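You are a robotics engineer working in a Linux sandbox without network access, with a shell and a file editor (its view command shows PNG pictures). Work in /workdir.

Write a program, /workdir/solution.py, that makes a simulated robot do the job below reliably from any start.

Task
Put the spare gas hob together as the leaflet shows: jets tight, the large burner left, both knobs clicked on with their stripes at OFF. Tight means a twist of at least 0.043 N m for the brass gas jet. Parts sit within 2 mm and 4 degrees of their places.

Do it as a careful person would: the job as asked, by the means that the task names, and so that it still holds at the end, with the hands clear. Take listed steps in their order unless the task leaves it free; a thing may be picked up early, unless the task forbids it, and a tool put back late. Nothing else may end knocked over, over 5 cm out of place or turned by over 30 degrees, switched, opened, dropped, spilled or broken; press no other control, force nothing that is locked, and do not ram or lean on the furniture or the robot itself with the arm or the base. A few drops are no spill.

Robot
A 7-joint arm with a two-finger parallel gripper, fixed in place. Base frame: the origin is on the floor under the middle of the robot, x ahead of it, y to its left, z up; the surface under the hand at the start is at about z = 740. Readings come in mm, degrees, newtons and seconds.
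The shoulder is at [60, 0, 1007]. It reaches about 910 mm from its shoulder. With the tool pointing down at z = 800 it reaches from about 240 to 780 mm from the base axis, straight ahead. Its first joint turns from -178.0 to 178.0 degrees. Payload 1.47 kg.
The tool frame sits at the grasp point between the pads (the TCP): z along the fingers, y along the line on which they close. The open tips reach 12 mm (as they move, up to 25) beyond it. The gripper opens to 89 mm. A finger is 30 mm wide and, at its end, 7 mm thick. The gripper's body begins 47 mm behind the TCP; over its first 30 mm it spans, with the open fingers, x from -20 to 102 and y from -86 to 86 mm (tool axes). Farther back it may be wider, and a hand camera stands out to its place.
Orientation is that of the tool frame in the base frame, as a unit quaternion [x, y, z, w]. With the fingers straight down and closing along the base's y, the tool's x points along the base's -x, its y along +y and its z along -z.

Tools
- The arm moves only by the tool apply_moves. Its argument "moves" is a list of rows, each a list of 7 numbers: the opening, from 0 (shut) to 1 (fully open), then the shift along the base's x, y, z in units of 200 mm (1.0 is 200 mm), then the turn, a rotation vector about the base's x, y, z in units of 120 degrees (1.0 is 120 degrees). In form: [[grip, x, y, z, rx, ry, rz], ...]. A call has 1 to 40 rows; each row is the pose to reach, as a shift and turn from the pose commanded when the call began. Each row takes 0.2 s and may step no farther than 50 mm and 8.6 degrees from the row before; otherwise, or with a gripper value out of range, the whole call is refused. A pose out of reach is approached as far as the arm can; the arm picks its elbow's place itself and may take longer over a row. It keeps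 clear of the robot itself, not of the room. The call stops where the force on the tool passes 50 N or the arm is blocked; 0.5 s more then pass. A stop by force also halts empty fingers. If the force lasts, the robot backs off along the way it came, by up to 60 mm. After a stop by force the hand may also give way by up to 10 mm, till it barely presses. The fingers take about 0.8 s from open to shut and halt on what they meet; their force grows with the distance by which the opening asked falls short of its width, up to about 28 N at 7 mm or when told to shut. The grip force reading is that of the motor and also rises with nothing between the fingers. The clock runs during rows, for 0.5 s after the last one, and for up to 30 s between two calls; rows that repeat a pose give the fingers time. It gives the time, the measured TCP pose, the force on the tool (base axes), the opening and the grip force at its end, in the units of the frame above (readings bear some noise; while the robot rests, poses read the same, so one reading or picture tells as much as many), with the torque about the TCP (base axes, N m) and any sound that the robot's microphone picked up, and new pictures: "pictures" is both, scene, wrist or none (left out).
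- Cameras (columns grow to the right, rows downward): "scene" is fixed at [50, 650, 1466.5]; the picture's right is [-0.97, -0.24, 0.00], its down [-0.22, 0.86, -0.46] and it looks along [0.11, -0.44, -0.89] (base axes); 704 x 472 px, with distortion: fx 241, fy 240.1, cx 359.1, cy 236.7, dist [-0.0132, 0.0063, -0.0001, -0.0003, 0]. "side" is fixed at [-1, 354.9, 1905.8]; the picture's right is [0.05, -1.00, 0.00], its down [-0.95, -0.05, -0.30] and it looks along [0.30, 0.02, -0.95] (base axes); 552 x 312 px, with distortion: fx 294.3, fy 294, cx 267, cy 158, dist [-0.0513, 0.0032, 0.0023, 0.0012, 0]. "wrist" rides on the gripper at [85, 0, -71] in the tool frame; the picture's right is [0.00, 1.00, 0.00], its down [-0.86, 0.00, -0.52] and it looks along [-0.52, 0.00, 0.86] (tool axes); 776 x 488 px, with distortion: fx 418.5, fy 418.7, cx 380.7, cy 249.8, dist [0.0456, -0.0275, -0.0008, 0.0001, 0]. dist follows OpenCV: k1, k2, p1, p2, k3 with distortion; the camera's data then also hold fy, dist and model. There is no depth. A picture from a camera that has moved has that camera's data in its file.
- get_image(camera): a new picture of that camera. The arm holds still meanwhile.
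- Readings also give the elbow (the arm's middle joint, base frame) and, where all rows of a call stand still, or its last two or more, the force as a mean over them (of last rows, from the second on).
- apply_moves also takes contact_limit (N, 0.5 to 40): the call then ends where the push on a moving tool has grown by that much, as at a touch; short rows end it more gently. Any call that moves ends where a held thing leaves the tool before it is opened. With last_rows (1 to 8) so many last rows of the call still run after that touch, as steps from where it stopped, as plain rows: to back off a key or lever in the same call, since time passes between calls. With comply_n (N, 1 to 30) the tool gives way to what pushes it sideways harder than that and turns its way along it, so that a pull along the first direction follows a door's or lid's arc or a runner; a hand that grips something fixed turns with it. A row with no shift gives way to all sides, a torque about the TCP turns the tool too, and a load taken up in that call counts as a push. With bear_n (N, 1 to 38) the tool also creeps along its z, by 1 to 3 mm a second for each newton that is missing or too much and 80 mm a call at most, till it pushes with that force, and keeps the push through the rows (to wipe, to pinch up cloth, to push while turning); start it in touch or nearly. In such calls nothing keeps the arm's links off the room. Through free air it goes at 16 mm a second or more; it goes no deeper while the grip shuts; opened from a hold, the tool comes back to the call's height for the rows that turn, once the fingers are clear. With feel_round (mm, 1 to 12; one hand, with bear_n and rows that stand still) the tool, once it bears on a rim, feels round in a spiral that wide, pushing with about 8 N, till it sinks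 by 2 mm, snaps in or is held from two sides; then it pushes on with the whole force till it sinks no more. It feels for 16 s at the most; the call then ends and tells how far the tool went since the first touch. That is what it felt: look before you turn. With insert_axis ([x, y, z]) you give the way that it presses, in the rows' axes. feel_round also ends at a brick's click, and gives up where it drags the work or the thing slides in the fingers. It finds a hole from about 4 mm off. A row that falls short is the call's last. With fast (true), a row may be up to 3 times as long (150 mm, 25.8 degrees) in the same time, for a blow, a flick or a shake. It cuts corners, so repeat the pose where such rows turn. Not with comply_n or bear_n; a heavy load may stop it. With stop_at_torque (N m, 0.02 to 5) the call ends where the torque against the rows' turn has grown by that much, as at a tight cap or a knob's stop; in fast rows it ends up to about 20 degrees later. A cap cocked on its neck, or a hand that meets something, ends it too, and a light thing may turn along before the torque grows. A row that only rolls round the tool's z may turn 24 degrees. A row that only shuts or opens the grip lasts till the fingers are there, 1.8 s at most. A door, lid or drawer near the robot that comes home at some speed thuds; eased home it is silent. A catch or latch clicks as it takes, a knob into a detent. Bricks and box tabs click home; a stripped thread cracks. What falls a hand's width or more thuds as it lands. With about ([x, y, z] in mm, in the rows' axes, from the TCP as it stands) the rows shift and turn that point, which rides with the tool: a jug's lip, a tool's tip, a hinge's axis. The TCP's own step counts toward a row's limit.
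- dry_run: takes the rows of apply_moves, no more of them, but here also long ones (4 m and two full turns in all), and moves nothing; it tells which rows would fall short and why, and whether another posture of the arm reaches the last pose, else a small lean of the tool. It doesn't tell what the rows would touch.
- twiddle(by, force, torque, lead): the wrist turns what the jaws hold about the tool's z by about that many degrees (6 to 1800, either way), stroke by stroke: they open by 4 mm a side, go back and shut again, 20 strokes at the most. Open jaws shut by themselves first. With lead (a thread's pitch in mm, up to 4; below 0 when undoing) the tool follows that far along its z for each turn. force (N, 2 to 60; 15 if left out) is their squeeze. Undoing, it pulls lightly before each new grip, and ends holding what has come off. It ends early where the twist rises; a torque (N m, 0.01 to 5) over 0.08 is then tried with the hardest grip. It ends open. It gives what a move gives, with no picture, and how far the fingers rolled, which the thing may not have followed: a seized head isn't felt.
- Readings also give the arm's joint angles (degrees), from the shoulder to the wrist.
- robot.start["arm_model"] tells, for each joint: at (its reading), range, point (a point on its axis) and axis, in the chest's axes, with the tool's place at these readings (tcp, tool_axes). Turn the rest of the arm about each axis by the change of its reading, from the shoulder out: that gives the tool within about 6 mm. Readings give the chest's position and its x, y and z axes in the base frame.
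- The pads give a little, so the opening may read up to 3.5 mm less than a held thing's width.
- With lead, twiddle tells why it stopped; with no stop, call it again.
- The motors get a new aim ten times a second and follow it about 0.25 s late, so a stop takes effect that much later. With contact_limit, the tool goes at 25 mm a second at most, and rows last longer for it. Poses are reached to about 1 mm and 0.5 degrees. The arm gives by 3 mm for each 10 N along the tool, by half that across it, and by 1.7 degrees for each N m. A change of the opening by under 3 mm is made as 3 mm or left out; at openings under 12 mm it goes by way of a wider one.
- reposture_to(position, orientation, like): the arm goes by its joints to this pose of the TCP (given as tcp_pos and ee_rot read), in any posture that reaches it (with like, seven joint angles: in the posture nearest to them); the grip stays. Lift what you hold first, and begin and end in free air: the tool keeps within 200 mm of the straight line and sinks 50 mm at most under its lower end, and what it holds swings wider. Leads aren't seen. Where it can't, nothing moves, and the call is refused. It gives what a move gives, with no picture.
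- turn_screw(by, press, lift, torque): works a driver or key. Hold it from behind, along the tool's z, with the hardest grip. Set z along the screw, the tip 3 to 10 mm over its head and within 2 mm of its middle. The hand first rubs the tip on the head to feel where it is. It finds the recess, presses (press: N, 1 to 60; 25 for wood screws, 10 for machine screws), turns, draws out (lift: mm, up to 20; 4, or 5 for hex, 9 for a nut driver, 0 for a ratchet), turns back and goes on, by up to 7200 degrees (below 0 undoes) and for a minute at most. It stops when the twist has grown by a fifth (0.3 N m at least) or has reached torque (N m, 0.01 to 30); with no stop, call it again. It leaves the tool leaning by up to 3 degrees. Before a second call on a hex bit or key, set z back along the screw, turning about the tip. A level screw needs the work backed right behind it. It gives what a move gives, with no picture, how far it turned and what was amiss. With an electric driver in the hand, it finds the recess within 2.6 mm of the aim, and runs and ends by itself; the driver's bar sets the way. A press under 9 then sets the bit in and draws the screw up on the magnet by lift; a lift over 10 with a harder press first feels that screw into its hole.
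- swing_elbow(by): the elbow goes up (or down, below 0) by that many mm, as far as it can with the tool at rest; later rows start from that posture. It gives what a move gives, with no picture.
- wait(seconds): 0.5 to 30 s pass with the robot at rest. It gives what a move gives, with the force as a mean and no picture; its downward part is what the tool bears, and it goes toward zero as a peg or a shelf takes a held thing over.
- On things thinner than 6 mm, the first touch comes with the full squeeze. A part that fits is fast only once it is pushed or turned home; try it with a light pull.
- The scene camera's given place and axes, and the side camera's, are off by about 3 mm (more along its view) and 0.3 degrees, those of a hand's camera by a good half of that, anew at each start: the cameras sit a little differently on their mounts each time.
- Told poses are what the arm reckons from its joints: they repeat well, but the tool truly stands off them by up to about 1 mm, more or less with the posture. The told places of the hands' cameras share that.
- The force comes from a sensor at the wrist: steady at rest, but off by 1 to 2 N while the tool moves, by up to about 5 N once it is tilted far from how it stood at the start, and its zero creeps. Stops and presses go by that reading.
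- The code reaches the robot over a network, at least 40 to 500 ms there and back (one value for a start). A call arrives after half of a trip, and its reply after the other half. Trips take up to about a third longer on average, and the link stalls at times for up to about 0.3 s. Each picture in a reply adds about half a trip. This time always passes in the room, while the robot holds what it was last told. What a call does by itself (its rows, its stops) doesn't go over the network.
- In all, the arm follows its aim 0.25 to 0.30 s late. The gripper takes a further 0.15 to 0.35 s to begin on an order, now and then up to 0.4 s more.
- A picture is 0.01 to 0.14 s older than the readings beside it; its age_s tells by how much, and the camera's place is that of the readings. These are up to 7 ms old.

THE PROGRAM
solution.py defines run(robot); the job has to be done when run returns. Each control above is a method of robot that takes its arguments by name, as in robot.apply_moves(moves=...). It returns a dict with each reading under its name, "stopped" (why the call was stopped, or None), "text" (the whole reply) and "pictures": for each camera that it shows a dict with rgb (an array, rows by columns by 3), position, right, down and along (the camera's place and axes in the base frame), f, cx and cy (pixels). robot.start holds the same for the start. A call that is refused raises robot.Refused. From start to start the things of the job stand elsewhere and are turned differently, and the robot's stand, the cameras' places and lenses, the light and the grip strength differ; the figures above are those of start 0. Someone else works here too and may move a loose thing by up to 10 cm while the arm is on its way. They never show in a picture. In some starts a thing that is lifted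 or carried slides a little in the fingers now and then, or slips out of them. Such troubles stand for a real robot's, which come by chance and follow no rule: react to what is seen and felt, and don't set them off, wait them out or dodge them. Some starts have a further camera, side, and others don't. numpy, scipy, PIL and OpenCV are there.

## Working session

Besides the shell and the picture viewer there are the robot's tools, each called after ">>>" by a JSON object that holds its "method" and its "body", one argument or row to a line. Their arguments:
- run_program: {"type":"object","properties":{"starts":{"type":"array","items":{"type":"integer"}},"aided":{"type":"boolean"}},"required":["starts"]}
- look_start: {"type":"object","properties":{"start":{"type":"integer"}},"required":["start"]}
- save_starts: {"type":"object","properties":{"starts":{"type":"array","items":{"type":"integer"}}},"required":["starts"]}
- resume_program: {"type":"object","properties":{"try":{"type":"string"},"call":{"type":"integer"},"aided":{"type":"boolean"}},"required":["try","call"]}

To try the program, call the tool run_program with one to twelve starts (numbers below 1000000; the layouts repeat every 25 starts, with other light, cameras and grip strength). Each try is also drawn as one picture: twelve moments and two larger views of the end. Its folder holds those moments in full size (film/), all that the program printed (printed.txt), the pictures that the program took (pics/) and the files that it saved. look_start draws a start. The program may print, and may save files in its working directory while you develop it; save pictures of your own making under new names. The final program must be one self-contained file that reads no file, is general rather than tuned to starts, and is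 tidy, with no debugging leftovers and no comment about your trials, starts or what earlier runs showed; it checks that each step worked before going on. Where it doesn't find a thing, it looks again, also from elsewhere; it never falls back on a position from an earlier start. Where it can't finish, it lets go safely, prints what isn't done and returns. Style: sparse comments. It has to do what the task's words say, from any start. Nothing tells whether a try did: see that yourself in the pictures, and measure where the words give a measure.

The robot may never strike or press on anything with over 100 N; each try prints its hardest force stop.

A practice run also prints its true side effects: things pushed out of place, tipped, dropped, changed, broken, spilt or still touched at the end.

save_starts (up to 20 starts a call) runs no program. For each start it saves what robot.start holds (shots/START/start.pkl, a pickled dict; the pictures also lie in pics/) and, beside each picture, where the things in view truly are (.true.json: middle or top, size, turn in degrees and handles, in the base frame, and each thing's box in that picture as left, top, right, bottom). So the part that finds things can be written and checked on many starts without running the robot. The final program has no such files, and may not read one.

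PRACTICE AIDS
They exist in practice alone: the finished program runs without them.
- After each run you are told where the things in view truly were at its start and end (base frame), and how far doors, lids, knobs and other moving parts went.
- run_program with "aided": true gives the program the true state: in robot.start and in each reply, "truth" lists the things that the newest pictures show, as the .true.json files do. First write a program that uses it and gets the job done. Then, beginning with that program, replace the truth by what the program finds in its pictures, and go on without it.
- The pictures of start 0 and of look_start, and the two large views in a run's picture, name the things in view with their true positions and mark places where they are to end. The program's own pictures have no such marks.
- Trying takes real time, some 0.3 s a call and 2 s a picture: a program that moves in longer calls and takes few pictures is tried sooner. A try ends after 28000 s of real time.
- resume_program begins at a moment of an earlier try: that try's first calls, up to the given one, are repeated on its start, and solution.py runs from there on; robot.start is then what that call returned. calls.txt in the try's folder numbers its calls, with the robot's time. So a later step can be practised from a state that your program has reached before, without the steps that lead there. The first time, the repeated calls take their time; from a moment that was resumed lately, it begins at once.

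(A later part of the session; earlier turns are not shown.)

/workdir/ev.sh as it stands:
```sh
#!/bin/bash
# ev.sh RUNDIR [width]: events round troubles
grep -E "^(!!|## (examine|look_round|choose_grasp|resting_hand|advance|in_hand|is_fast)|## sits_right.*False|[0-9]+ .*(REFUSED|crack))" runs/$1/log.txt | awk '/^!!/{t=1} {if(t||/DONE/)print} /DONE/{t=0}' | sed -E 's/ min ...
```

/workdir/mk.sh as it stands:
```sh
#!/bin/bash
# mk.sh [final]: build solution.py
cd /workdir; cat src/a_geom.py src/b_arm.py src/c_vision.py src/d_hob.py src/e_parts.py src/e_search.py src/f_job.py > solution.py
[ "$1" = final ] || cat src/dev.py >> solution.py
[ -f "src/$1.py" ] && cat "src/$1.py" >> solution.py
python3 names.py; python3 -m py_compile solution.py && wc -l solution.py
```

```bash
cd /workdir && cat src/e_parts.py
```

```text
# An outline is a table of edge points: place, direction (with the outside on its right), how far the wall drops
# from that edge where it looks the same as the top, and +1 or -1 where outside is the brighter or darker side.
def circle(radius, z, drop=0., sign=0.):
    angles = np.linspace(0, 360, int(16 + 1.5 * radius), endpoint=False)
    return np.array([[*along(a) * radius + UP * z, *along(a + 90), drop, sign] for a in angles])


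def line(start, end, drop=0., sign=0.):
    length = norm(end - start)
    return np.array([[*p, *(end - start) / length, drop, sign] for p in np.linspace(start, end, 2 + int(length / 3))])


def edge(start, end, z, drop=0., sign=0.):
    return line(vec(*start, z), vec(*end, z), drop, sign)


def four_ways(*outlines):
    rows = np.vstack(outlines)
    return np.vstack([np.c_[rows[:, :3] @ Rz(a).T, rows[:, 3:6] @ Rz(a).T, rows[:, 6:]] for a in (0, 90, 180, 270)])


class Solid:
    """A union of washers (r0, r1, z0, z1) and blocks (x0, x1, y0, y1, z0, z1)."""

    def __init__(self, *pieces):
        self.washers = [piece for piece in pieces if len(piece) == 4]
        self.blocks = [piece for piece in pieces if len(piece) == 6]
        rims = {(r, z) for piece in self.washers for r in piece[:2] for z in piece[2:] if r}
        corners = [(vec(*a), vec(*b)) for block in self.blocks
                   for a, b in combinations(product(*np.reshape(block, (3, 2))), 2)]
        self.edges = np.vstack([circle(*rim) for rim in sorted(rims)]
                               + [line(a, b) for a, b in corners if sum(a != b) == 1])

    def depth(self, q):
        """How deep points lie in it; below 0 outside."""
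        x, y, z = np.moveaxis(q, -1, 0).copy()
        r = np.hypot(x, y)
        walls = [[r - r0 if r0 else r1 - r, r1 - r, z - z0, z1 - z] for r0, r1, z0, z1 in self.washers]
        walls += [[x - x0, x1 - x, y - y0, y1 - y, z - z0, z1 - z] for x0, x1, y0, y1, z0, z1 in self.blocks]
        return np.max([np.min(gaps, 0) for gaps in walls], 0)

    def outline(self, pose, eye, most=700):
        """The edges and the contours of the round walls that are seen from eye."""
        eye = (eye - pose.p) @ pose.R
        sides = [along(bearing(eye) + swing) for swing in (-90, 90) if norm(eye[:2]) > .3 * abs(eye[2])]
        rows = np.vstack([self.edges] + [line(side * r + UP * z0, side * r + UP * z1)
                                         for _, r, z0, z1 in self.washers for side in sides])
        rows = rows[::1 + len(rows) // most]
        sight = (eye - rows[:, :3]) / norm(eye - rows[:, :3])[:, None]
        rays = rows[:, None, :3] + sight[:, None] * np.arange(1, 50, 1.5)[:, None]
        return rows[self.depth(rays).max(1) < .2]


# seat: height of the fitted part's foot over the hob; width: what the fingers hold;
# circles and bands (material, radii): how it looks in the plane at height `face`.
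Part = namedtuple('Part', 'name height seat width face circles bands outline solid material')


def crown(name, radius):
    return Part(name, 18, 18, 2 * radius, 18, (radius, 13.3),
                (('crown', 15, radius - 2), ('-crown', radius + 3, radius + 7)),
                np.vstack([circle(radius, 18), circle(13.3, 18)]),
                Solid((13.3, 18, 0, 8), (8, radius, 8, 12), (13.3, radius, 12, 18)), 'pale')


def cap(name, radius):
    return Part(name, 15, 30, 2 * radius, 13, (radius,), (('grey', 0, radius - 3),), circle(radius, 13.5, 7, 1),
                Solid((0, 12.5, 0, 6), (0, radius, 6, 14.5)), 'dull')


def beam(a, b, near, far, half, z0, z1):
    """A block that lies from near to far along the axis (a, b)."""
    return (*sorted((a * near - b * half, a * far + b * half)),
            *sorted((b * near - a * half, b * far + a * half)), z0, z1)


JET = Part('jet', 18, 0, 14, 7, (), (('brass', 0, 6), ('-brass', 13, 17), ('-brass', 17, 21)),
           np.vstack([circle(5.2, 18), circle(7, 15.5)]), Solid((0, 7, 0, 18)), 'brass')
TUBE = Part('mixing tube', 26, 0, 26, 26, (13, 7.75), (('steel', 9, 12), ('-gold', 15, 19)),
            np.vstack([circle(13, 26), circle(7.75, 26, 0, 1)]), Solid((7.75, 13, 0, 26)), 'steel')
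RING = Part('drip ring', 15, 0, 3, 2, (13.75,), (('steel', 17, 38),),
            np.vstack([circle(56, 15, 0, -1), circle(13.75, 2)]), Solid((13.75, 53, 0, 2), (53, 56, 0, 15)), 'steel')
CROWNS = LARGE_CROWN, SMALL_CROWN = crown('large crown', 29), crown('small crown', 21)
CAPS = LARGE_CAP, SMALL_CAP = cap('large cap', 30), cap('small cap', 22)
SUPPORT = Part('pan support', 56, 0, 8, 7, (), (), four_ways(
    edge((75, -70), (75, -22), 10, 10, 1), edge((75, 22), (75, 70), 10, 10, 1),
    edge((67, 55), (67, 22), 10, 10, 1), edge((67, -22), (67, -55), 10, 10, 1),
    edge((36, -4), (52, -4), 55.5, 9, 1), edge((52, 4), (36, 4), 55.5, 9, 1), edge((34.5, 2), (34.5, -2), 55.5, 9, 1)),
    Solid(*[beam(*axis, *size) for axis in ((1, 0), (-1, 0), (0, 1), (0, -1))
            for size in ((67, 75, 75, 0, 10), (67, 75, 4, 10, 56), (34.5, 75, 4, 46, 56))]), 'black')
KNOB = Part('knob', 27, 2, 12, 27, (), (), np.vstack([
    circle(17.7, 11, 7, 1), edge((3.5, -1.5), (14.5, -1.5), 27, 0, -1), edge((14.5, 1.5), (3.5, 1.5), 27, 0, -1),
    edge((4.5, -1.5), (13.5, -1.5), 27, 0, -1), edge((13.5, 1.5), (4.5, 1.5), 27, 0, -1),
    edge((2.5, .6), (2.5, -.6), 27, 0, -1), edge((15.5, -.6), (15.5, .6), 27, 0, -1)]),
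    Solid((3.3, 17.7, 0, 11), (-17, 17, -6, 6, 11, 27)), 'black')
KNOB_FROM_AFAR = KNOB._replace(face=14, bands=(('dull', 0, 15), ('-dull', 24, 29)))


def blob(part):
    """The part as a mere patch of its colour on the table."""
    radius = part.width / 2
    return part._replace(face=13, circles=(), bands=((part.material, 0, radius - 3), ('red', radius + 12, radius + 17)))


def round_score(part, rgb, seen, m):
    score = np.min([circle_support(rgb, seen, r) for r in part.circles], 0) if part.circles else 1.
    for material, r0, r1 in part.bands:
        score = score * band_mean(1 - m[material[1:]] if material[0] == '-' else m[material], seen, r0, r1)
    return score


def masked_mean(image, seen, mask, least=.6):
    return convolve(image * seen, mask) / np.maximum(convolve(seen, mask), least * mask.sum())


def knob_score(rgb, seen, m, yaw):
    light = rgb.mean(-1)
    stripe = convolve(light * m['grey'] * seen, box(17, 1., yaw, 4, 14, -1.01, 1.01) / 22)
    bar = [box(17, 1., yaw, *b) for b in ((2, 14, 3, 5), (2, 14, -5, -3), (-14, 0, -4, 4))]
    beside = np.max([convolve(light + 200 * (m['red'] + 1 - seen), b / b.sum()) for b in bar], 0)
    return ramp((stripe - beside) / (stripe + beside + 20), 0, .7)


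def support_score(rgb, seen, m, yaw):
    def square(half):
        return box(62, 2., yaw, -half, half, -half, half)
    bars = masked_mean(m['black'], seen, square(74) & ~square(68))
    gaps = [1 - masked_mean(m['black'], seen, mask) for mask in (square(86) & ~square(80), square(61) & ~square(50))]
    return bars * gaps[0] * gaps[1]


def spot(view, part, centre, half):
    """Likely poses, as (score, pose), of a part that stands at centre's height within half of it."""
    res = 2. if part is SUPPORT else 1.
    rgb, seen, points = view.plan(centre + UP * part.face, half, res)
    m = materials(rgb)
    if part is KNOB or part is SUPPORT:
        yaws, rate = (np.arange(0, 360, 12), knob_score) if part is KNOB else (np.arange(0, 90, 4), support_score)
        scores = np.array([rate(rgb, seen, m, yaw) for yaw in yaws])
        score, yaw = scores.max(0), yaws[scores.argmax(0)]
    else:
        score = round_score(part, rgb, seen, m)
        yaw = np.zeros(score.shape)
    if centre[2] < HOB_TOP - 20:
        score = score * ramp(band_mean(m['red'], seen, 0, 70), .03, .15)
    score = blur(score, .5)
    return [(score[i], Pose(points[i] - UP * part.face, Rz(yaw[i]))) for i in peaks(score, 25, .25)[:6]]


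def edges_near(view, outline, pose, span):
    """Looks across each point of the outline for the nearest edge.

    Returns the points that have one, its pixels, the direction across it in mm per pixel, and how many were in sight.
    """
    faces_us = ((view.eye - pose.p) @ pose.R - outline[:, :3]) * np.cross(outline[:, 3:6], UP)
    local = outline[:, :3] - np.outer(outline[:, 6] * (faces_us.sum(1) > 0), UP)
    points = pose.p + local @ pose.R.T
    pixels = view.project(points)
    tangent = view.project(points + outline[:, 3:6] @ pose.R.T * .5) - pixels
    across = np.c_[-tangent[:, 1], tangent[:, 0]] / (norm(tangent)[:, None] + 1e-9)
    scale = view.data['f'] / norm(points - view.eye)[:, None]
    offsets = np.arange(-span - .4, span + .41, .1)
    rgb, seen = view.sample(pixels[:, None] + (across * scale)[:, None] * offsets[:, None])
    level = np.sqrt(rgb + 10)
    change, offsets = level[:, 8:] - level[:, :-8], offsets[4:-4]
    strength = norm(change) * (change.sum(-1) * outline[:, 7:] >= 0)
    best = (strength * np.exp(-.5 * (offsets / span) ** 2)).argmax(1)
    seen = seen.all(1)
    sharp = seen & (strength[np.arange(len(best)), best] > .55) & (abs(offsets[best]) < span - .05)
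    return local[sharp], (pixels + across * scale * offsets[best, None])[sharp], (across / scale)[sharp], seen.sum()


def fit_outline(views, outline, pose, give, spans=(3., 1.5, 1.)):
    """Moves pose till the outline (or that of a solid) lies on the pictures' edges.

    give: rows of (shift, turn) by which it may well be off. Returns the pose and the share of points that fit.
    """
    def moved(x):
        step = x @ give
        return Pose(pose.p + step[:3], turn(step[3:]) @ pose.R)

    def misses(x):
        p, R = moved(x)
        return np.concatenate([((view.project(p + local @ R.T) - goal) * across).sum(1)
                               for view, (local, goal, across, _) in zip(views, found)])

    x = np.zeros(len(give))
    for span in spans:
        outlines = [outline.outline(moved(x), view.eye) if isinstance(outline, Solid) else outline for view in views]
        found = [edges_near(view, rows, moved(x), span) for view, rows in zip(views, outlines)]
        if sum(len(edges[0]) for edges in found) < 10:
            return pose, 0.
        x = least_squares(lambda x: np.r_[misses(x), .3 * x], x, loss='cauchy', f_scale=span / 4).x
    return moved(x), (abs(misses(x)) < .6).sum() / max(sum(edges[3] for edges in found), .55 * sum(map(len, outlines)))


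def on_level(part):
    """How a part that stands on a level surface may be off."""
    return np.diag([5., 5, 0, 0, 0, 8])[[0, 1, 5] if part is KNOB or part is SUPPORT else [0, 1]]


def wrong_side_up(view, part, pose):
    """Whether a part thought to be at pose shows its underside: a tube's chamfer, a crown's grey, a cap's boss."""
    def rings(radii, z):
        a, r = np.meshgrid(np.radians(np.arange(0, 360, 5)), radii)
        return view.sample(view.project(pose.p + np.dstack([r * np.cos(a), r * np.sin(a), 0 * r + z]) @ pose.R.T))[0]

    if part is TUBE:
        inner, face = np.log(rings((8.8, 10.7), 26).mean(-1) + 1)
        return np.median(abs(inner - face)) > .14
    if part in CROWNS:
        return np.percentile(materials(rings(np.arange(15, part.width / 2 - 2), 18))['brass'], 80) < .1
    if part not in CAPS:
        return False
    radii = np.arange(6, 19, .25)
    light = np.sqrt(rings(radii, 20).mean(-1) + 10)
    light = cv2.GaussianBlur(np.tile(light, 3), (0, 0), 3, sigmaY=1)[:, 72:144]
    bend, off = abs(light[6:] + light[:-6] - 2 * light[3:-3]), abs(radii[3:-3] - 12.5)
    return np.median(bend[off < 2.5].max(0)) > 2 * np.median(bend[off > 3]) + .1


def brass_middle(view, p):
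    for _ in range(3):
        rgb, seen, points = view.plan(p, 15, .25)
        yellow = np.log((rgb[..., 1] + 6) / (rgb[..., 2] + 6))
        off = norm(points - p)
        level = max(.7 * np.percentile(yellow[off < 13], 92), .3)
        weight = ramp(yellow, level - .08, level + .08) * (off < 14) * seen
        if weight.sum() < 800 or not seen[off < 13].all():
            return None
        p = (points * weight[..., None]).sum((0, 1)) / weight.sum()
    return p


def standing_jet(view, foot):
    """Pose of a jet that shows its pierced nozzle or its bore to the camera, else None."""
    pose, share = fit_outline([view], JET.outline, Pose(foot, np.eye(3)), on_level(JET), (1.5, 1., .7))
    rgb, _, points = view.plan(pose.p + UP * 18, 5, .2)
    light, r = rgb.mean(-1), norm(points - pose.p - UP * 18)
    light = light / np.median(light[(r > 3.6) & (r < 4.8)])
    if np.percentile(light[r < 2.3], 80) < .5:
        return Pose(pose.p + UP * 18, turn([180, 0, 0]))
    if share > .55 and light[r < 1].min() < .8 and light[(r > 2) & (r < 4.4)].std() < .15:
        return pose
    return None


def lying_jet(view, middle):
    """Pose of a jet on its side, from its streaks, its groove and the ribs at its bore end, else None."""
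    def light(points):
        return np.log(view.sample(view.project(points))[0].mean(-1) + 30)

    points = view.plan(middle + UP * 5, 7, .2)[2]
    gy, gx = np.gradient(blur(light(points), 1)[..., None], axis=(0, 1))
    yaws = np.radians(np.arange(0, 180, 2))
    streaks = abs(gy * np.cos(yaws) - gx * np.sin(yaws)) - abs(gx * np.cos(yaws) + gy * np.sin(yaws))
    R = Rz(2. * streaks[norm(points - middle - UP * 5) < 6.5].mean(0).argmax())
    x, a = np.meshgrid(np.arange(-50, 51) * .2, np.radians(np.arange(-50, 50.1, 1.5)))
    skin = light(middle + np.dstack([x, 7 * np.sin(a), 7 * np.cos(a)]) @ R.T)
    profile = skin.mean(0, keepdims=True)
    dip = (cv2.morphologyEx(profile, cv2.MORPH_CLOSE, np.ones((1, 15))) - profile)[0]
    groove = 32 + dip[32:69].argmax()
    ribs = []
    for start in (groove + 8, groove - 27):
        line = skin[:, start:start + 20].mean(1)
        ribs.append(abs(np.fft.rfft((line - line.mean()) * np.hanning(len(line)), 240))[19:28].max())
    lead = np.log(ribs[0] / ribs[1])
    if abs(lead) < .5 or dip[groove] < .04:
        return None
    bore_way = R[:, 0] * np.sign(lead)
    return Pose(middle + R[:, 0] * x[0, groove] + bore_way * 8.3, Rz(bearing(bore_way)) @ turn([0, -90, 0]))


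def measure(view, part, pose):
    """The exact pose of a part that was spotted in a close picture, or None if it is no such part."""
    if part is JET:
        middle = brass_middle(view, pose.p + UP * 7)
        if middle is None:
            return None
        sight = (view.eye - middle) / (view.eye[2] - middle[2])
        return standing_jet(view, at_height(middle + sight * 6, pose.p[2])) or lying_jet(view, middle)
    pose, share = fit_outline([view], part.outline, pose, on_level(part))
    return pose if share > (.45 if part is SUPPORT else .7) and not wrong_side_up(view, part, pose) else None
```

```bash
cd /workdir && grep -n -B14 -A22 "did not get the jet" runs/033_start521/log.txt | sed -E 's/Mz \S+ //; s/ q \[[^]]*\]//; s/^[0-9]+[-:]//' | cut -c1-170
```

```text
49 look_at.travel.go t 63.9 [395.5, 129.7, 843.3] F [0.0, -0.4, -0.1] w 88.7 
50 travel.rise.go t 64.8 [395.0, 130.9, 882.6] F [0.0, 0.0, 0.0] w 88.7 
51 travel.rise.go t 65.8 [395.0, 130.3, 902.9] F [-0.1, -0.5, -0.1] w 88.7 
52 reposture_to t 67.1 [395.0, 131.6, 903.3] F [0.0, -0.4, 0.2] w 88.7 
53 travel.descend.go t 68.1 [395.9, 130.2, 823.6] F [0.2, -0.3, 0.3] w 88.7 
54 PIC find.examine.look_at
## examine jet at [133.0, -247.0, -50.0] -> [134.8, -244.7, -43.0] tilt 90 err [0.5, 1.2, -0.0] true tilt 90 yaw 2.0 mine 178.0
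## choose_grasp ready False w 14 twist -27 pitch -0 roll 0 slack 348 intr 0
55 grip.rise.go t 69.7 [395.2, 130.7, 842.8] F [-0.1, -0.4, 0.2] w 88.7 
56 grip.travel.go t 72.7 [400.7, 158.3, 843.8] F [-0.2, -0.1, 0.1] w 24.3 
57 travel.descend.go t 73.8 [400.4, 158.1, 790.7] F [0.0, -0.1, -0.1] w 24.3 
58 PIC advance.grip
59 advance.grip.go t 76.7 [400.8, 158.4, 766.3] F [0.0, -0.1, 0.2] w 24.3 
60 advance.grip.grip t 77.9 [400.8, 158.4, 766.2] F [-0.2, -0.1, 0.1] w 0.0 
!! advance the fingers did not get the jet
61 clear_hand.grip t 79.2 [400.7, 158.4, 766.2] F [0.0, -0.1, 0.2] w 10.1 
62 clear_hand.rise.go t 80.0 [400.6, 158.0, 806.9] F [-0.1, 0.0, 0.0] w 10.1 
63 clear_hand.rise.go t 81.1 [401.1, 157.8, 842.9] F [-0.1, -0.2, -0.2] w 10.1 
64 look_at.travel.go t 83.9 [434.4, 365.0, 962.7] F [0.0, -0.5, 0.2] w 4.0 
65 PIC watch_hob.look.look_at
## track_hob True 3 [474.2, 427.6, 790.0] -44.15 err [-0.2, -0.4] -0.15
66 look_at.travel.go t 86.1 [398.3, 130.3, 842.2] F [-0.2, -0.3, 0.2] w 88.7 
67 travel.descend.go t 87.7 [398.2, 130.2, 823.2] F [-0.3, -0.3, 0.2] w 88.7 
68 PIC find.examine.look_at
69 look_at.rise.go t 89.2 [398.1, 130.6, 842.1] F [-0.3, 0.0, 0.3] w 88.7 
70 look_at.travel.go t 91.8 [441.0, 140.3, 843.1] F [0.0, 0.0, 0.2] w 88.7 
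71 travel.descend.go t 93.2 [440.9, 140.2, 822.8] F [-0.1, -0.2, 0.2] w 88.7 
72 PIC find.examine.look_at
## examine jet at [135.0, -245.0, -50.0] -> [187.4, -201.6, -43.0] tilt 90 err [1.2, 1.4, 0.0] true tilt 90 yaw -82.0 mine -166.0
## choose_grasp ready False w 14 twist -6 pitch -0 roll 0 slack 289 intr 0
73 grip.rise.go t 94.8 [440.5, 140.3, 843.0] F [-0.1, -0.2, 0.2] w 88.7 
74 grip.travel.go t 96.7 [467.8, 151.5, 843.3] F [0.0, 0.0, 0.0] w 24.3 
75 travel.descend.go t 99.6 [468.1, 152.0, 791.0] F [0.0, -0.2, 0.1] w 24.3 
76 PIC advance.grip
77 advance.grip.go t 102.5 [467.8, 152.3, 765.8] F [0.2, -0.4, -0.1] w 24.3 
78 advance.grip.grip t 103.9 [467.4, 152.0, 766.6] F [-0.1, -0.3, -0.1] w 13.7 
## resting_hand at [-0.0, -112.0, 0.0] head -90 pitch 0 tilt 90
```

```bash
cd /workdir && ./ev.sh 033_start513 150 | head -50
```

```text
advance DONE jet -1 setbacks 0.5 t 197.1 cpu 9
advance DONE jet 1 setbacks 0.5 t 386.2 cpu 16
advance DONE mixing tube -1 setbacks 0 t 428.3 cpu 22
advance DONE mixing tube 1 setbacks 0 t 459.8 cpu 29
advance DONE drip ring -1 setbacks 0 t 508.8 cpu 30
advance DONE drip ring 1 setbacks 0 t 550.0 cpu 32
advance DONE large crown -1 setbacks 0 t 587.7 cpu 35
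!! advance the small crown has slid in the fingers
resting_hand at [-0, -112, 0] head 2 pitch 0 tilt 0
examine small crown at [-0, -112, 0] -> [0.7, -112, 9] tilt 0 err [-0.2, 0.1, 0] true tilt 0 yaw -106.0
choose_grasp ready True w 42 twist 0 pitch 0 roll 0 slack 210 intr 0
in_hand small crown shift 1.6 share 0.87 TRUE shift [0.3, 0, 1.2] tilt 0
in_hand small crown shift 1.4 share 0.90 TRUE shift [0, 0, 0.9] tilt 0
advance DONE small crown 1 setbacks 1 t 649.0 cpu 38
!! advance stopped in row 1: the held thing left the tool; the commanded pose is now the measured one
look_round half 99 [447, -150, -44] tilt 0 | [447, -150, -44] tilt 0 | [447, -150, -44] tilt 0 cpu 45
look_round half 15 [448, -150, -42] tilt 8 | [447, -150, -44] tilt 9 | [448, -150, -42] tilt 8 cpu 48
examine large cap at [449, -150, -49] -> [447.6, -149.9, -42.5] tilt 0 err [-0.1, -0.7, -0.5] true tilt 0 yaw -35.0
examine_fallen large cap at [402, -161, -50] -> [447.6, -149.9, -42.5] tilt 0 err [-0.1, -0.7, -0.5] true tilt 0 yaw -35.0
choose_grasp ready True w 60 twist 0 pitch 0 roll 0 slack 87 intr 0
!! advance stopped in row 1: the held thing left the tool; the commanded pose is now the measured one
look_round half 99 [482, -119, -44] tilt 1 | [482, -119, -44] tilt 1 | [482, -119, -44] tilt 1 cpu 53
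look_round half 15 [482, -119, -43] tilt 9 cpu 56
examine large cap at [483, -118, -50] -> [482, -118.5, -42.5] tilt 0 err [0, -0.1, -0.5] true tilt 0 yaw -31.0
examine_fallen large cap at [448, -150, -50] -> [482, -118.5, -42.5] tilt 0 err [0, -0.1, -0.5] true tilt 0 yaw -31.0
choose_grasp ready True w 60 twist 0 pitch 0 roll 0 slack 41 intr 0
in_hand large cap shift 1.3 share 0.70 TRUE shift [-0.4, -0, -0.1] tilt 0
in_hand large cap shift 2.6 share 0.74 TRUE shift [-0.8, -0, 3.3] tilt 0
resting_hand at [-0, -112, 0] head 3 pitch 0 tilt 0
!! advance the large cap does not find its seat
look_round half 99 [-1, -113, 6] tilt 1 | [-1, -113, 6] tilt 1 | [-1, -113, 7] tilt 4 cpu 63
examine large cap at [-1, -113, -2] -> [-1.2, -112.4, 7.5] tilt 0 err [0.4, 0, -0.5] true tilt 0 yaw 14.0
examine_fallen large cap at [-1, -112, 0] -> [-1.2, -112.4, 7.5] tilt 0 err [0.4, 0, -0.5] true tilt 0 yaw 14.0
choose_grasp ready True w 60 twist -15 pitch 0 roll 0 slack 210 intr 0
in_hand large cap shift -0.2 share 0.78 TRUE shift [-0.4, -0, -0.7] tilt 0
in_hand large cap shift -0.3 share 0.98 TRUE shift [-0.6, -0.3, 0.8] tilt 0
advance DONE large cap -1 setbacks 3 t 965.3 cpu 64
!! advance stopped in row 1: the held thing left the tool; the commanded pose is now the measured one
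look_round half 99 [-246, -107, -42] tilt 8 | [-246, -107, -42] tilt 8 | [-246, -107, -42] tilt 8 cpu 73
examine small cap at [-245, -107, -49] -> [-246.9, -107.4, -42.5] tilt 0 err [-0, -0.3, -0.5] true tilt 0 yaw 173.0
examine_fallen small cap at [-263, -118, -50] -> [-246.9, -107.4, -42.5] tilt 0 err [-0, -0.3, -0.5] true tilt 0 yaw 173.0
choose_grasp ready True w 44 twist 0 pitch 0 roll 0 slack 144 intr 0
in_hand small cap shift -0.3 share 0.74 TRUE shift [-0, -0.5, -0.4] tilt 0
in_hand small cap shift -0.7 share 0.97 TRUE shift [0.3, 0.9, -0.2] tilt 0
advance DONE small cap 1 setbacks 1 t 1057.7 cpu 73
advance DONE pan support -1 setbacks 0.25 t 1109.9 cpu 79
advance DONE pan support 1 setbacks 0 t 1139.1 cpu 83
advance DONE knob -1 setbacks 0 t 1182.8 cpu 85
advance DONE knob 1 setbacks 0 t 1238.0 cpu 88
```

```bash
cd /workdir && ./mk.sh final && awk 'length>120' solution.py | wc -l; grep -n -E "open\(|pickle|truth|log\(|TODO|debug|start [0-9]" solution.py | grep -v "np.log" ; grep -n "print(" solution.py; python3 -m pyflakes solution.py 2>&1 | head; cp solution.py cand034.py; cat src/c_vision.py src/d_hob.py | cut -c1-125
```

```text
1642 solution.py
0
1565:                print(f'the {part.name} does not sit right')
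1614:                print(f'{trouble}; trying again')
1629:                print(trouble)
1637:        print(trouble)
1642:                print(f"Not done: the {'left' if side == LEFT else 'right'} {part.name}")
python3.13: No module named pyflakes


class View:
    """A picture with its camera. hand, width: the tool's pose and opening; fix, gains: the camera's corrections."""

    def __init__(self, picture, hand=None, width=89., fix=np.zeros(6), gains=1.):
        self.data, self.hand = picture, hand
        self.rgb = blur(np.asarray(picture['rgb']) * gains, .6)
        self.free = np.ones(self.rgb.shape[:2], np.float32)
        self.mount(fix)
        for side in (-1, 1) if hand else ():
            corners = [(x, side * (width / 2 + y), tip(width) - back) for x in (-15.5, 15.5)
                       for y, back in ((-.5, -.5), (8, -.5), (-.5, 65), (20, 42), (36, 65))]
            pixels = self.project(np.array(corners) @ hand.R.T + hand.p)
            cv2.fillConvexPoly(self.free, cv2.convexHull(pixels.round().astype(np.int32)), 0)

    def mount(self, fix):
        R = self.hand.R if self.hand else np.eye(3)
        self.eye = np.array(self.data['position']) + R @ fix[:3]
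        self.axes = np.array([self.data[k] for k in ('right', 'down', 'along')]) @ turn(R @ fix[3:]).T

    def project(self, points):
        c, q = self.data, (np.asarray(points) - self.eye) @ self.axes.T
        depth = np.maximum(q[..., 2], 1e-3)
        x, y = q[..., 0] / depth, q[..., 1] / depth
        k1, k2, p1, p2, k3 = c.get('dist', np.zeros(5))
        r = x * x + y * y
        s = np.minimum(r, 1.3 * (c['cx'] ** 2 + c['cy'] ** 2) / c['f'] ** 2)
        g = 1 + k1 * s + k2 * s * s + k3 * s ** 3
        u = c['cx'] + c['f'] * (x * g + 2 * p1 * x * y + p2 * (s + 2 * x * x))
        v = c['cy'] + c.get('fy', c['f']) * (y * g + p1 * (s + 2 * y * y) + 2 * p2 * x * y)
        return np.clip(np.stack([u, v], -1), -3000, 3000)

    def sample(self, pixels):
        """Colours at a grid of pixels, and which of them are in plain sight."""
        u = pixels.astype(np.float32)
        return (cv2.remap(self.rgb, u, None, cv2.INTER_LINEAR, borderMode=cv2.BORDER_REPLICATE),
                cv2.remap(self.free, u, None, cv2.INTER_LINEAR) > .99)

    def plan(self, centre, half, res, R=np.eye(3)):
        """The plane through centre as seen from straight above: colours, sight and points."""
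        nx, ny = np.round(np.broadcast_to(half, 2) / res).astype(int)
        x, y = np.meshgrid(np.arange(-nx, nx + 1) * res, np.arange(-ny, ny + 1) * res)
        points = centre + x[..., None] * R[:, 0] + y[..., None] * R[:, 1]
        return *self.sample(self.project(points)), points


def materials(rgb):
    c = np.log(rgb + 6)
    warm, yellow, light = c[..., 0] - c[..., 1], c[..., 1] - c[..., 2], rgb.mean(-1)
    grey = ramp(warm, .34, .18) * ramp(yellow, .36, .22)
    return dict(red=ramp(warm - yellow, .12, .3) * ramp(warm, .12, .26), brass=ramp(yellow, .36, .56), grey=grey,
                gold=ramp(yellow, .5, .65), crown=np.maximum(ramp(yellow, .25, .45), ramp(light, 190, 230)),
                steel=grey * ramp(light, 35, 70), black=grey * ramp(light, 85, 50), dull=grey * ramp(light, 150, 110),
                pale=np.maximum(ramp(yellow, .25, .45), grey * ramp(light, 90, 130)))


def blur(image, sigma):
    return cv2.GaussianBlur(np.float32(image), (0, 0), sigma)


def convolve(image, kernel):
    return cv2.filter2D(np.float32(image), -1, np.float32(kernel), borderType=cv2.BORDER_CONSTANT)


def polar(radius):
    x, y = np.meshgrid(*[np.arange(-int(radius) - 2, int(radius) + 3.)] * 2)
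    return np.hypot(x, y), np.arctan2(y, x)


def band_mean(image, seen, r0, r1):
    r = polar(r1)[0]
    band = (r >= r0) & (r <= r1)
    return convolve(image * seen, band) / np.maximum(convolve(seen, band), .6 * band.sum())


def circle_support(rgb, seen, radius):
    """For each point, how much of a circle round it runs along edges."""
    c = blur(np.log(rgb + 15), .8)
    gy, gx = np.gradient(c, axis=(0, 1))
    xx, yy, xy = (gx * gx).sum(-1), (gy * gy).sum(-1), (gx * gy).sum(-1)
    weight = seen / (xx + yy + .06 ** 2)
    r, a = polar(radius + 1)
    ring = ramp(abs(r - radius), 1.3, .3)
    total = convolve((xx - yy) * weight, ring * np.cos(2 * a)) + convolve(2 * xy * weight, ring * np.sin(2 * a))
    return np.maximum(total, 0) / np.maximum(convolve(seen, ring), .75 * ring.sum())


def peaks(score, gap, floor):
    top = (score == cv2.dilate(score, np.ones((gap, gap)))) & (score > floor)
    return sorted(zip(*np.nonzero(top)), key=lambda i: -score[i])


def box(shape, res, yaw, x0, x1, y0, y1):
    """Mask of a box in a frame turned by yaw, on a kernel of this half size."""
    x, y = np.meshgrid(*[np.arange(-shape, shape + 1) * res] * 2)
    c, s = along(yaw)[:2]
    u, v = c * x + s * y, c * y - s * x
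    return (u >= x0) & (u <= x1) & (v >= y0) & (v <= y1)


def guess_hob(views):
    """The pale slab on the red table that faces the robot."""
    res, best = 6., (.3, None)
    x0, x1, y0, y1 = HOB_BODY
    maps = []
    for view in views:
        rgb, seen, points = view.plan(vec(550, 0, HOB_TOP), (600, 950), res)
        m = materials(rgb)
        maps.append((m['steel'] * seen, m['red'] * seen, seen))
    pale, red, seen = np.sum(maps, 0)
    pale, red = pale / np.maximum(seen, 1), red / np.maximum(seen, 1)
    away = points - SHOULDER
    facing, distance = bearing(away.T).T - 90, norm(away[..., :2])
    for yaw in range(-165, -14, 3):
        inside = box(48, res, yaw, x0, x1, y0, y1)
        round_it = box(48, res, yaw, x0 - 40, x1 + 40, y0 - 40, y1 + 15) & ~inside
        score = convolve(pale - red, inside / inside.sum()) * ramp(convolve(red, round_it / round_it.sum()), 0, 1) ** .5
        score *= (abs(wrap(facing - yaw)) < 35) & (distance > 400) & (distance < 850)
        i = np.unravel_index(score.argmax(), score.shape)
        if score[i] > best[0]:
            best = score[i], Pose(points[i], Rz(yaw))
    return best[1]


def ink(rgb, res):
    """How much darker than the enamel round it each point is, and that enamel's brightness."""
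    light = blur(rgb.mean(-1), .2 / res + .3)
    enamel = cv2.morphologyEx(light, cv2.MORPH_CLOSE, np.ones((int(4.4 / res) | 1,) * 2))
    return 1 - light / (enamel + 1), enamel


def search_words(view, hob):
    """The hob's pose from its four printed words, when it is known only roughly."""
    res, best = 1., (2.2, None)
    rgb, seen, points = view.plan(hob.p + hob.R @ vec(0, -50, .7), (290, 200), res, hob.R)
    dark, enamel = ink(rgb, res)
    pale = cv2.erode(materials(blur(rgb, 2))['steel'] * seen, np.ones((9, 9)))
    marks = np.minimum(dark, .3) * pale
    found = {}
    for length in {w for _, w in WORDS}:
        word = box(26, res, 0, 2 - length / 2, length / 2 - 2, -3, 3)
        margin = (box(26, res, 0, -length / 2 - 6, length / 2 + 6, -11, 11)
                  & ~box(26, res, 0, -length / 2 - 1, length / 2 + 1, -6, 6))
        found[length] = np.clip(convolve(marks, word / word.sum() - 2 * margin / margin.sum()) / .14, 0, 1)
    for yaw in np.arange(-20, 20.1, 1.):
        score = 0
        for place, length in WORDS:
            shift = np.c_[np.eye(2), -(Rz(yaw) @ place)[:2] / res]
            score = score + cv2.warpAffine(found[length], shift, found[length].shape[::-1])
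        score = blur(score, 1)
        i = np.unravel_index(score.argmax(), score.shape)
        if score[i] > best[0]:
            best = score[i], Pose(at_height(points[i], HOB_TOP), hob.R @ Rz(yaw))
    return best[1]


def read_words(view, hob):
    """(view, place on the hob, pixel) for each word that is wholly in sight near its place."""
    sightings = []
    for place, length in WORDS:
        middle = hob.p + hob.R @ place
        for margin, floor in ((8, .1), (3, .03)):
            rgb, seen, points = view.plan(middle, (length / 2 + margin, 3.5 + margin), .2, hob.R)
            dark, enamel = ink(rgb, .2)
            weight = np.maximum(dark - floor, 0) * cv2.erode(np.uint8(enamel > .55 * enamel.max()), np.ones((15, 15)))
            if weight.max() < .2 - floor:
                break
            middle = (points * weight[..., None]).sum((0, 1)) / weight.sum()
        else:
            spread = np.sqrt(np.average(((points - middle) @ hob.R)[..., :2] ** 2, (0, 1), weight))
            whole = abs(spread[0] / length - .283) < .025 and 1.7 < spread[1] < 2.6
            if whole and seen.all() and enamel.min() > .55 * enamel.max():
                sightings.append((view, vec(*place), view.project(middle)))
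    return sightings


def white_balance(views, hob):
    """Gains that give the hob's enamel its proper ivory colour."""
    patches = [view.plan(hob.p + hob.R @ vec(20, -100, 0), 15, 1., hob.R) for view in views]
    gains = vec(182, 178, 162) / np.median(np.vstack([rgb[seen] for rgb, seen, _ in patches]), 0)
    return np.clip(gains / gains.mean(), .85, 1.15)


def fit_hob(sightings, hob, fix=None):
    """The hob's pose that explains the sightings; with fix, the camera's mounting error too."""
    def moved(x):
        return Pose(hob.p + vec(x[0], x[1], 0), hob.R @ Rz(x[2]))

    def misses(x):
        pose, out = moved(x), []
        for view, place, pixel in sightings:
            if fix is not None:
                view.mount(x[3:])
            point = pose.p + pose.R @ place
            out.append((view.project(point) - pixel) * norm(point - view.eye) / view.data['f'])
        return np.array(out)

    def cost(x):
        off = misses(x).ravel()
        return np.r_[off / (1 + (off / .6) ** 2) ** .25, x[2] * .02, x[3:6] * .1, x[6:]]

    x = least_squares(cost, np.r_[0, 0, 0, fix if fix is not None else []]).x
    return moved(x), x[3:], norm(misses(x))
```

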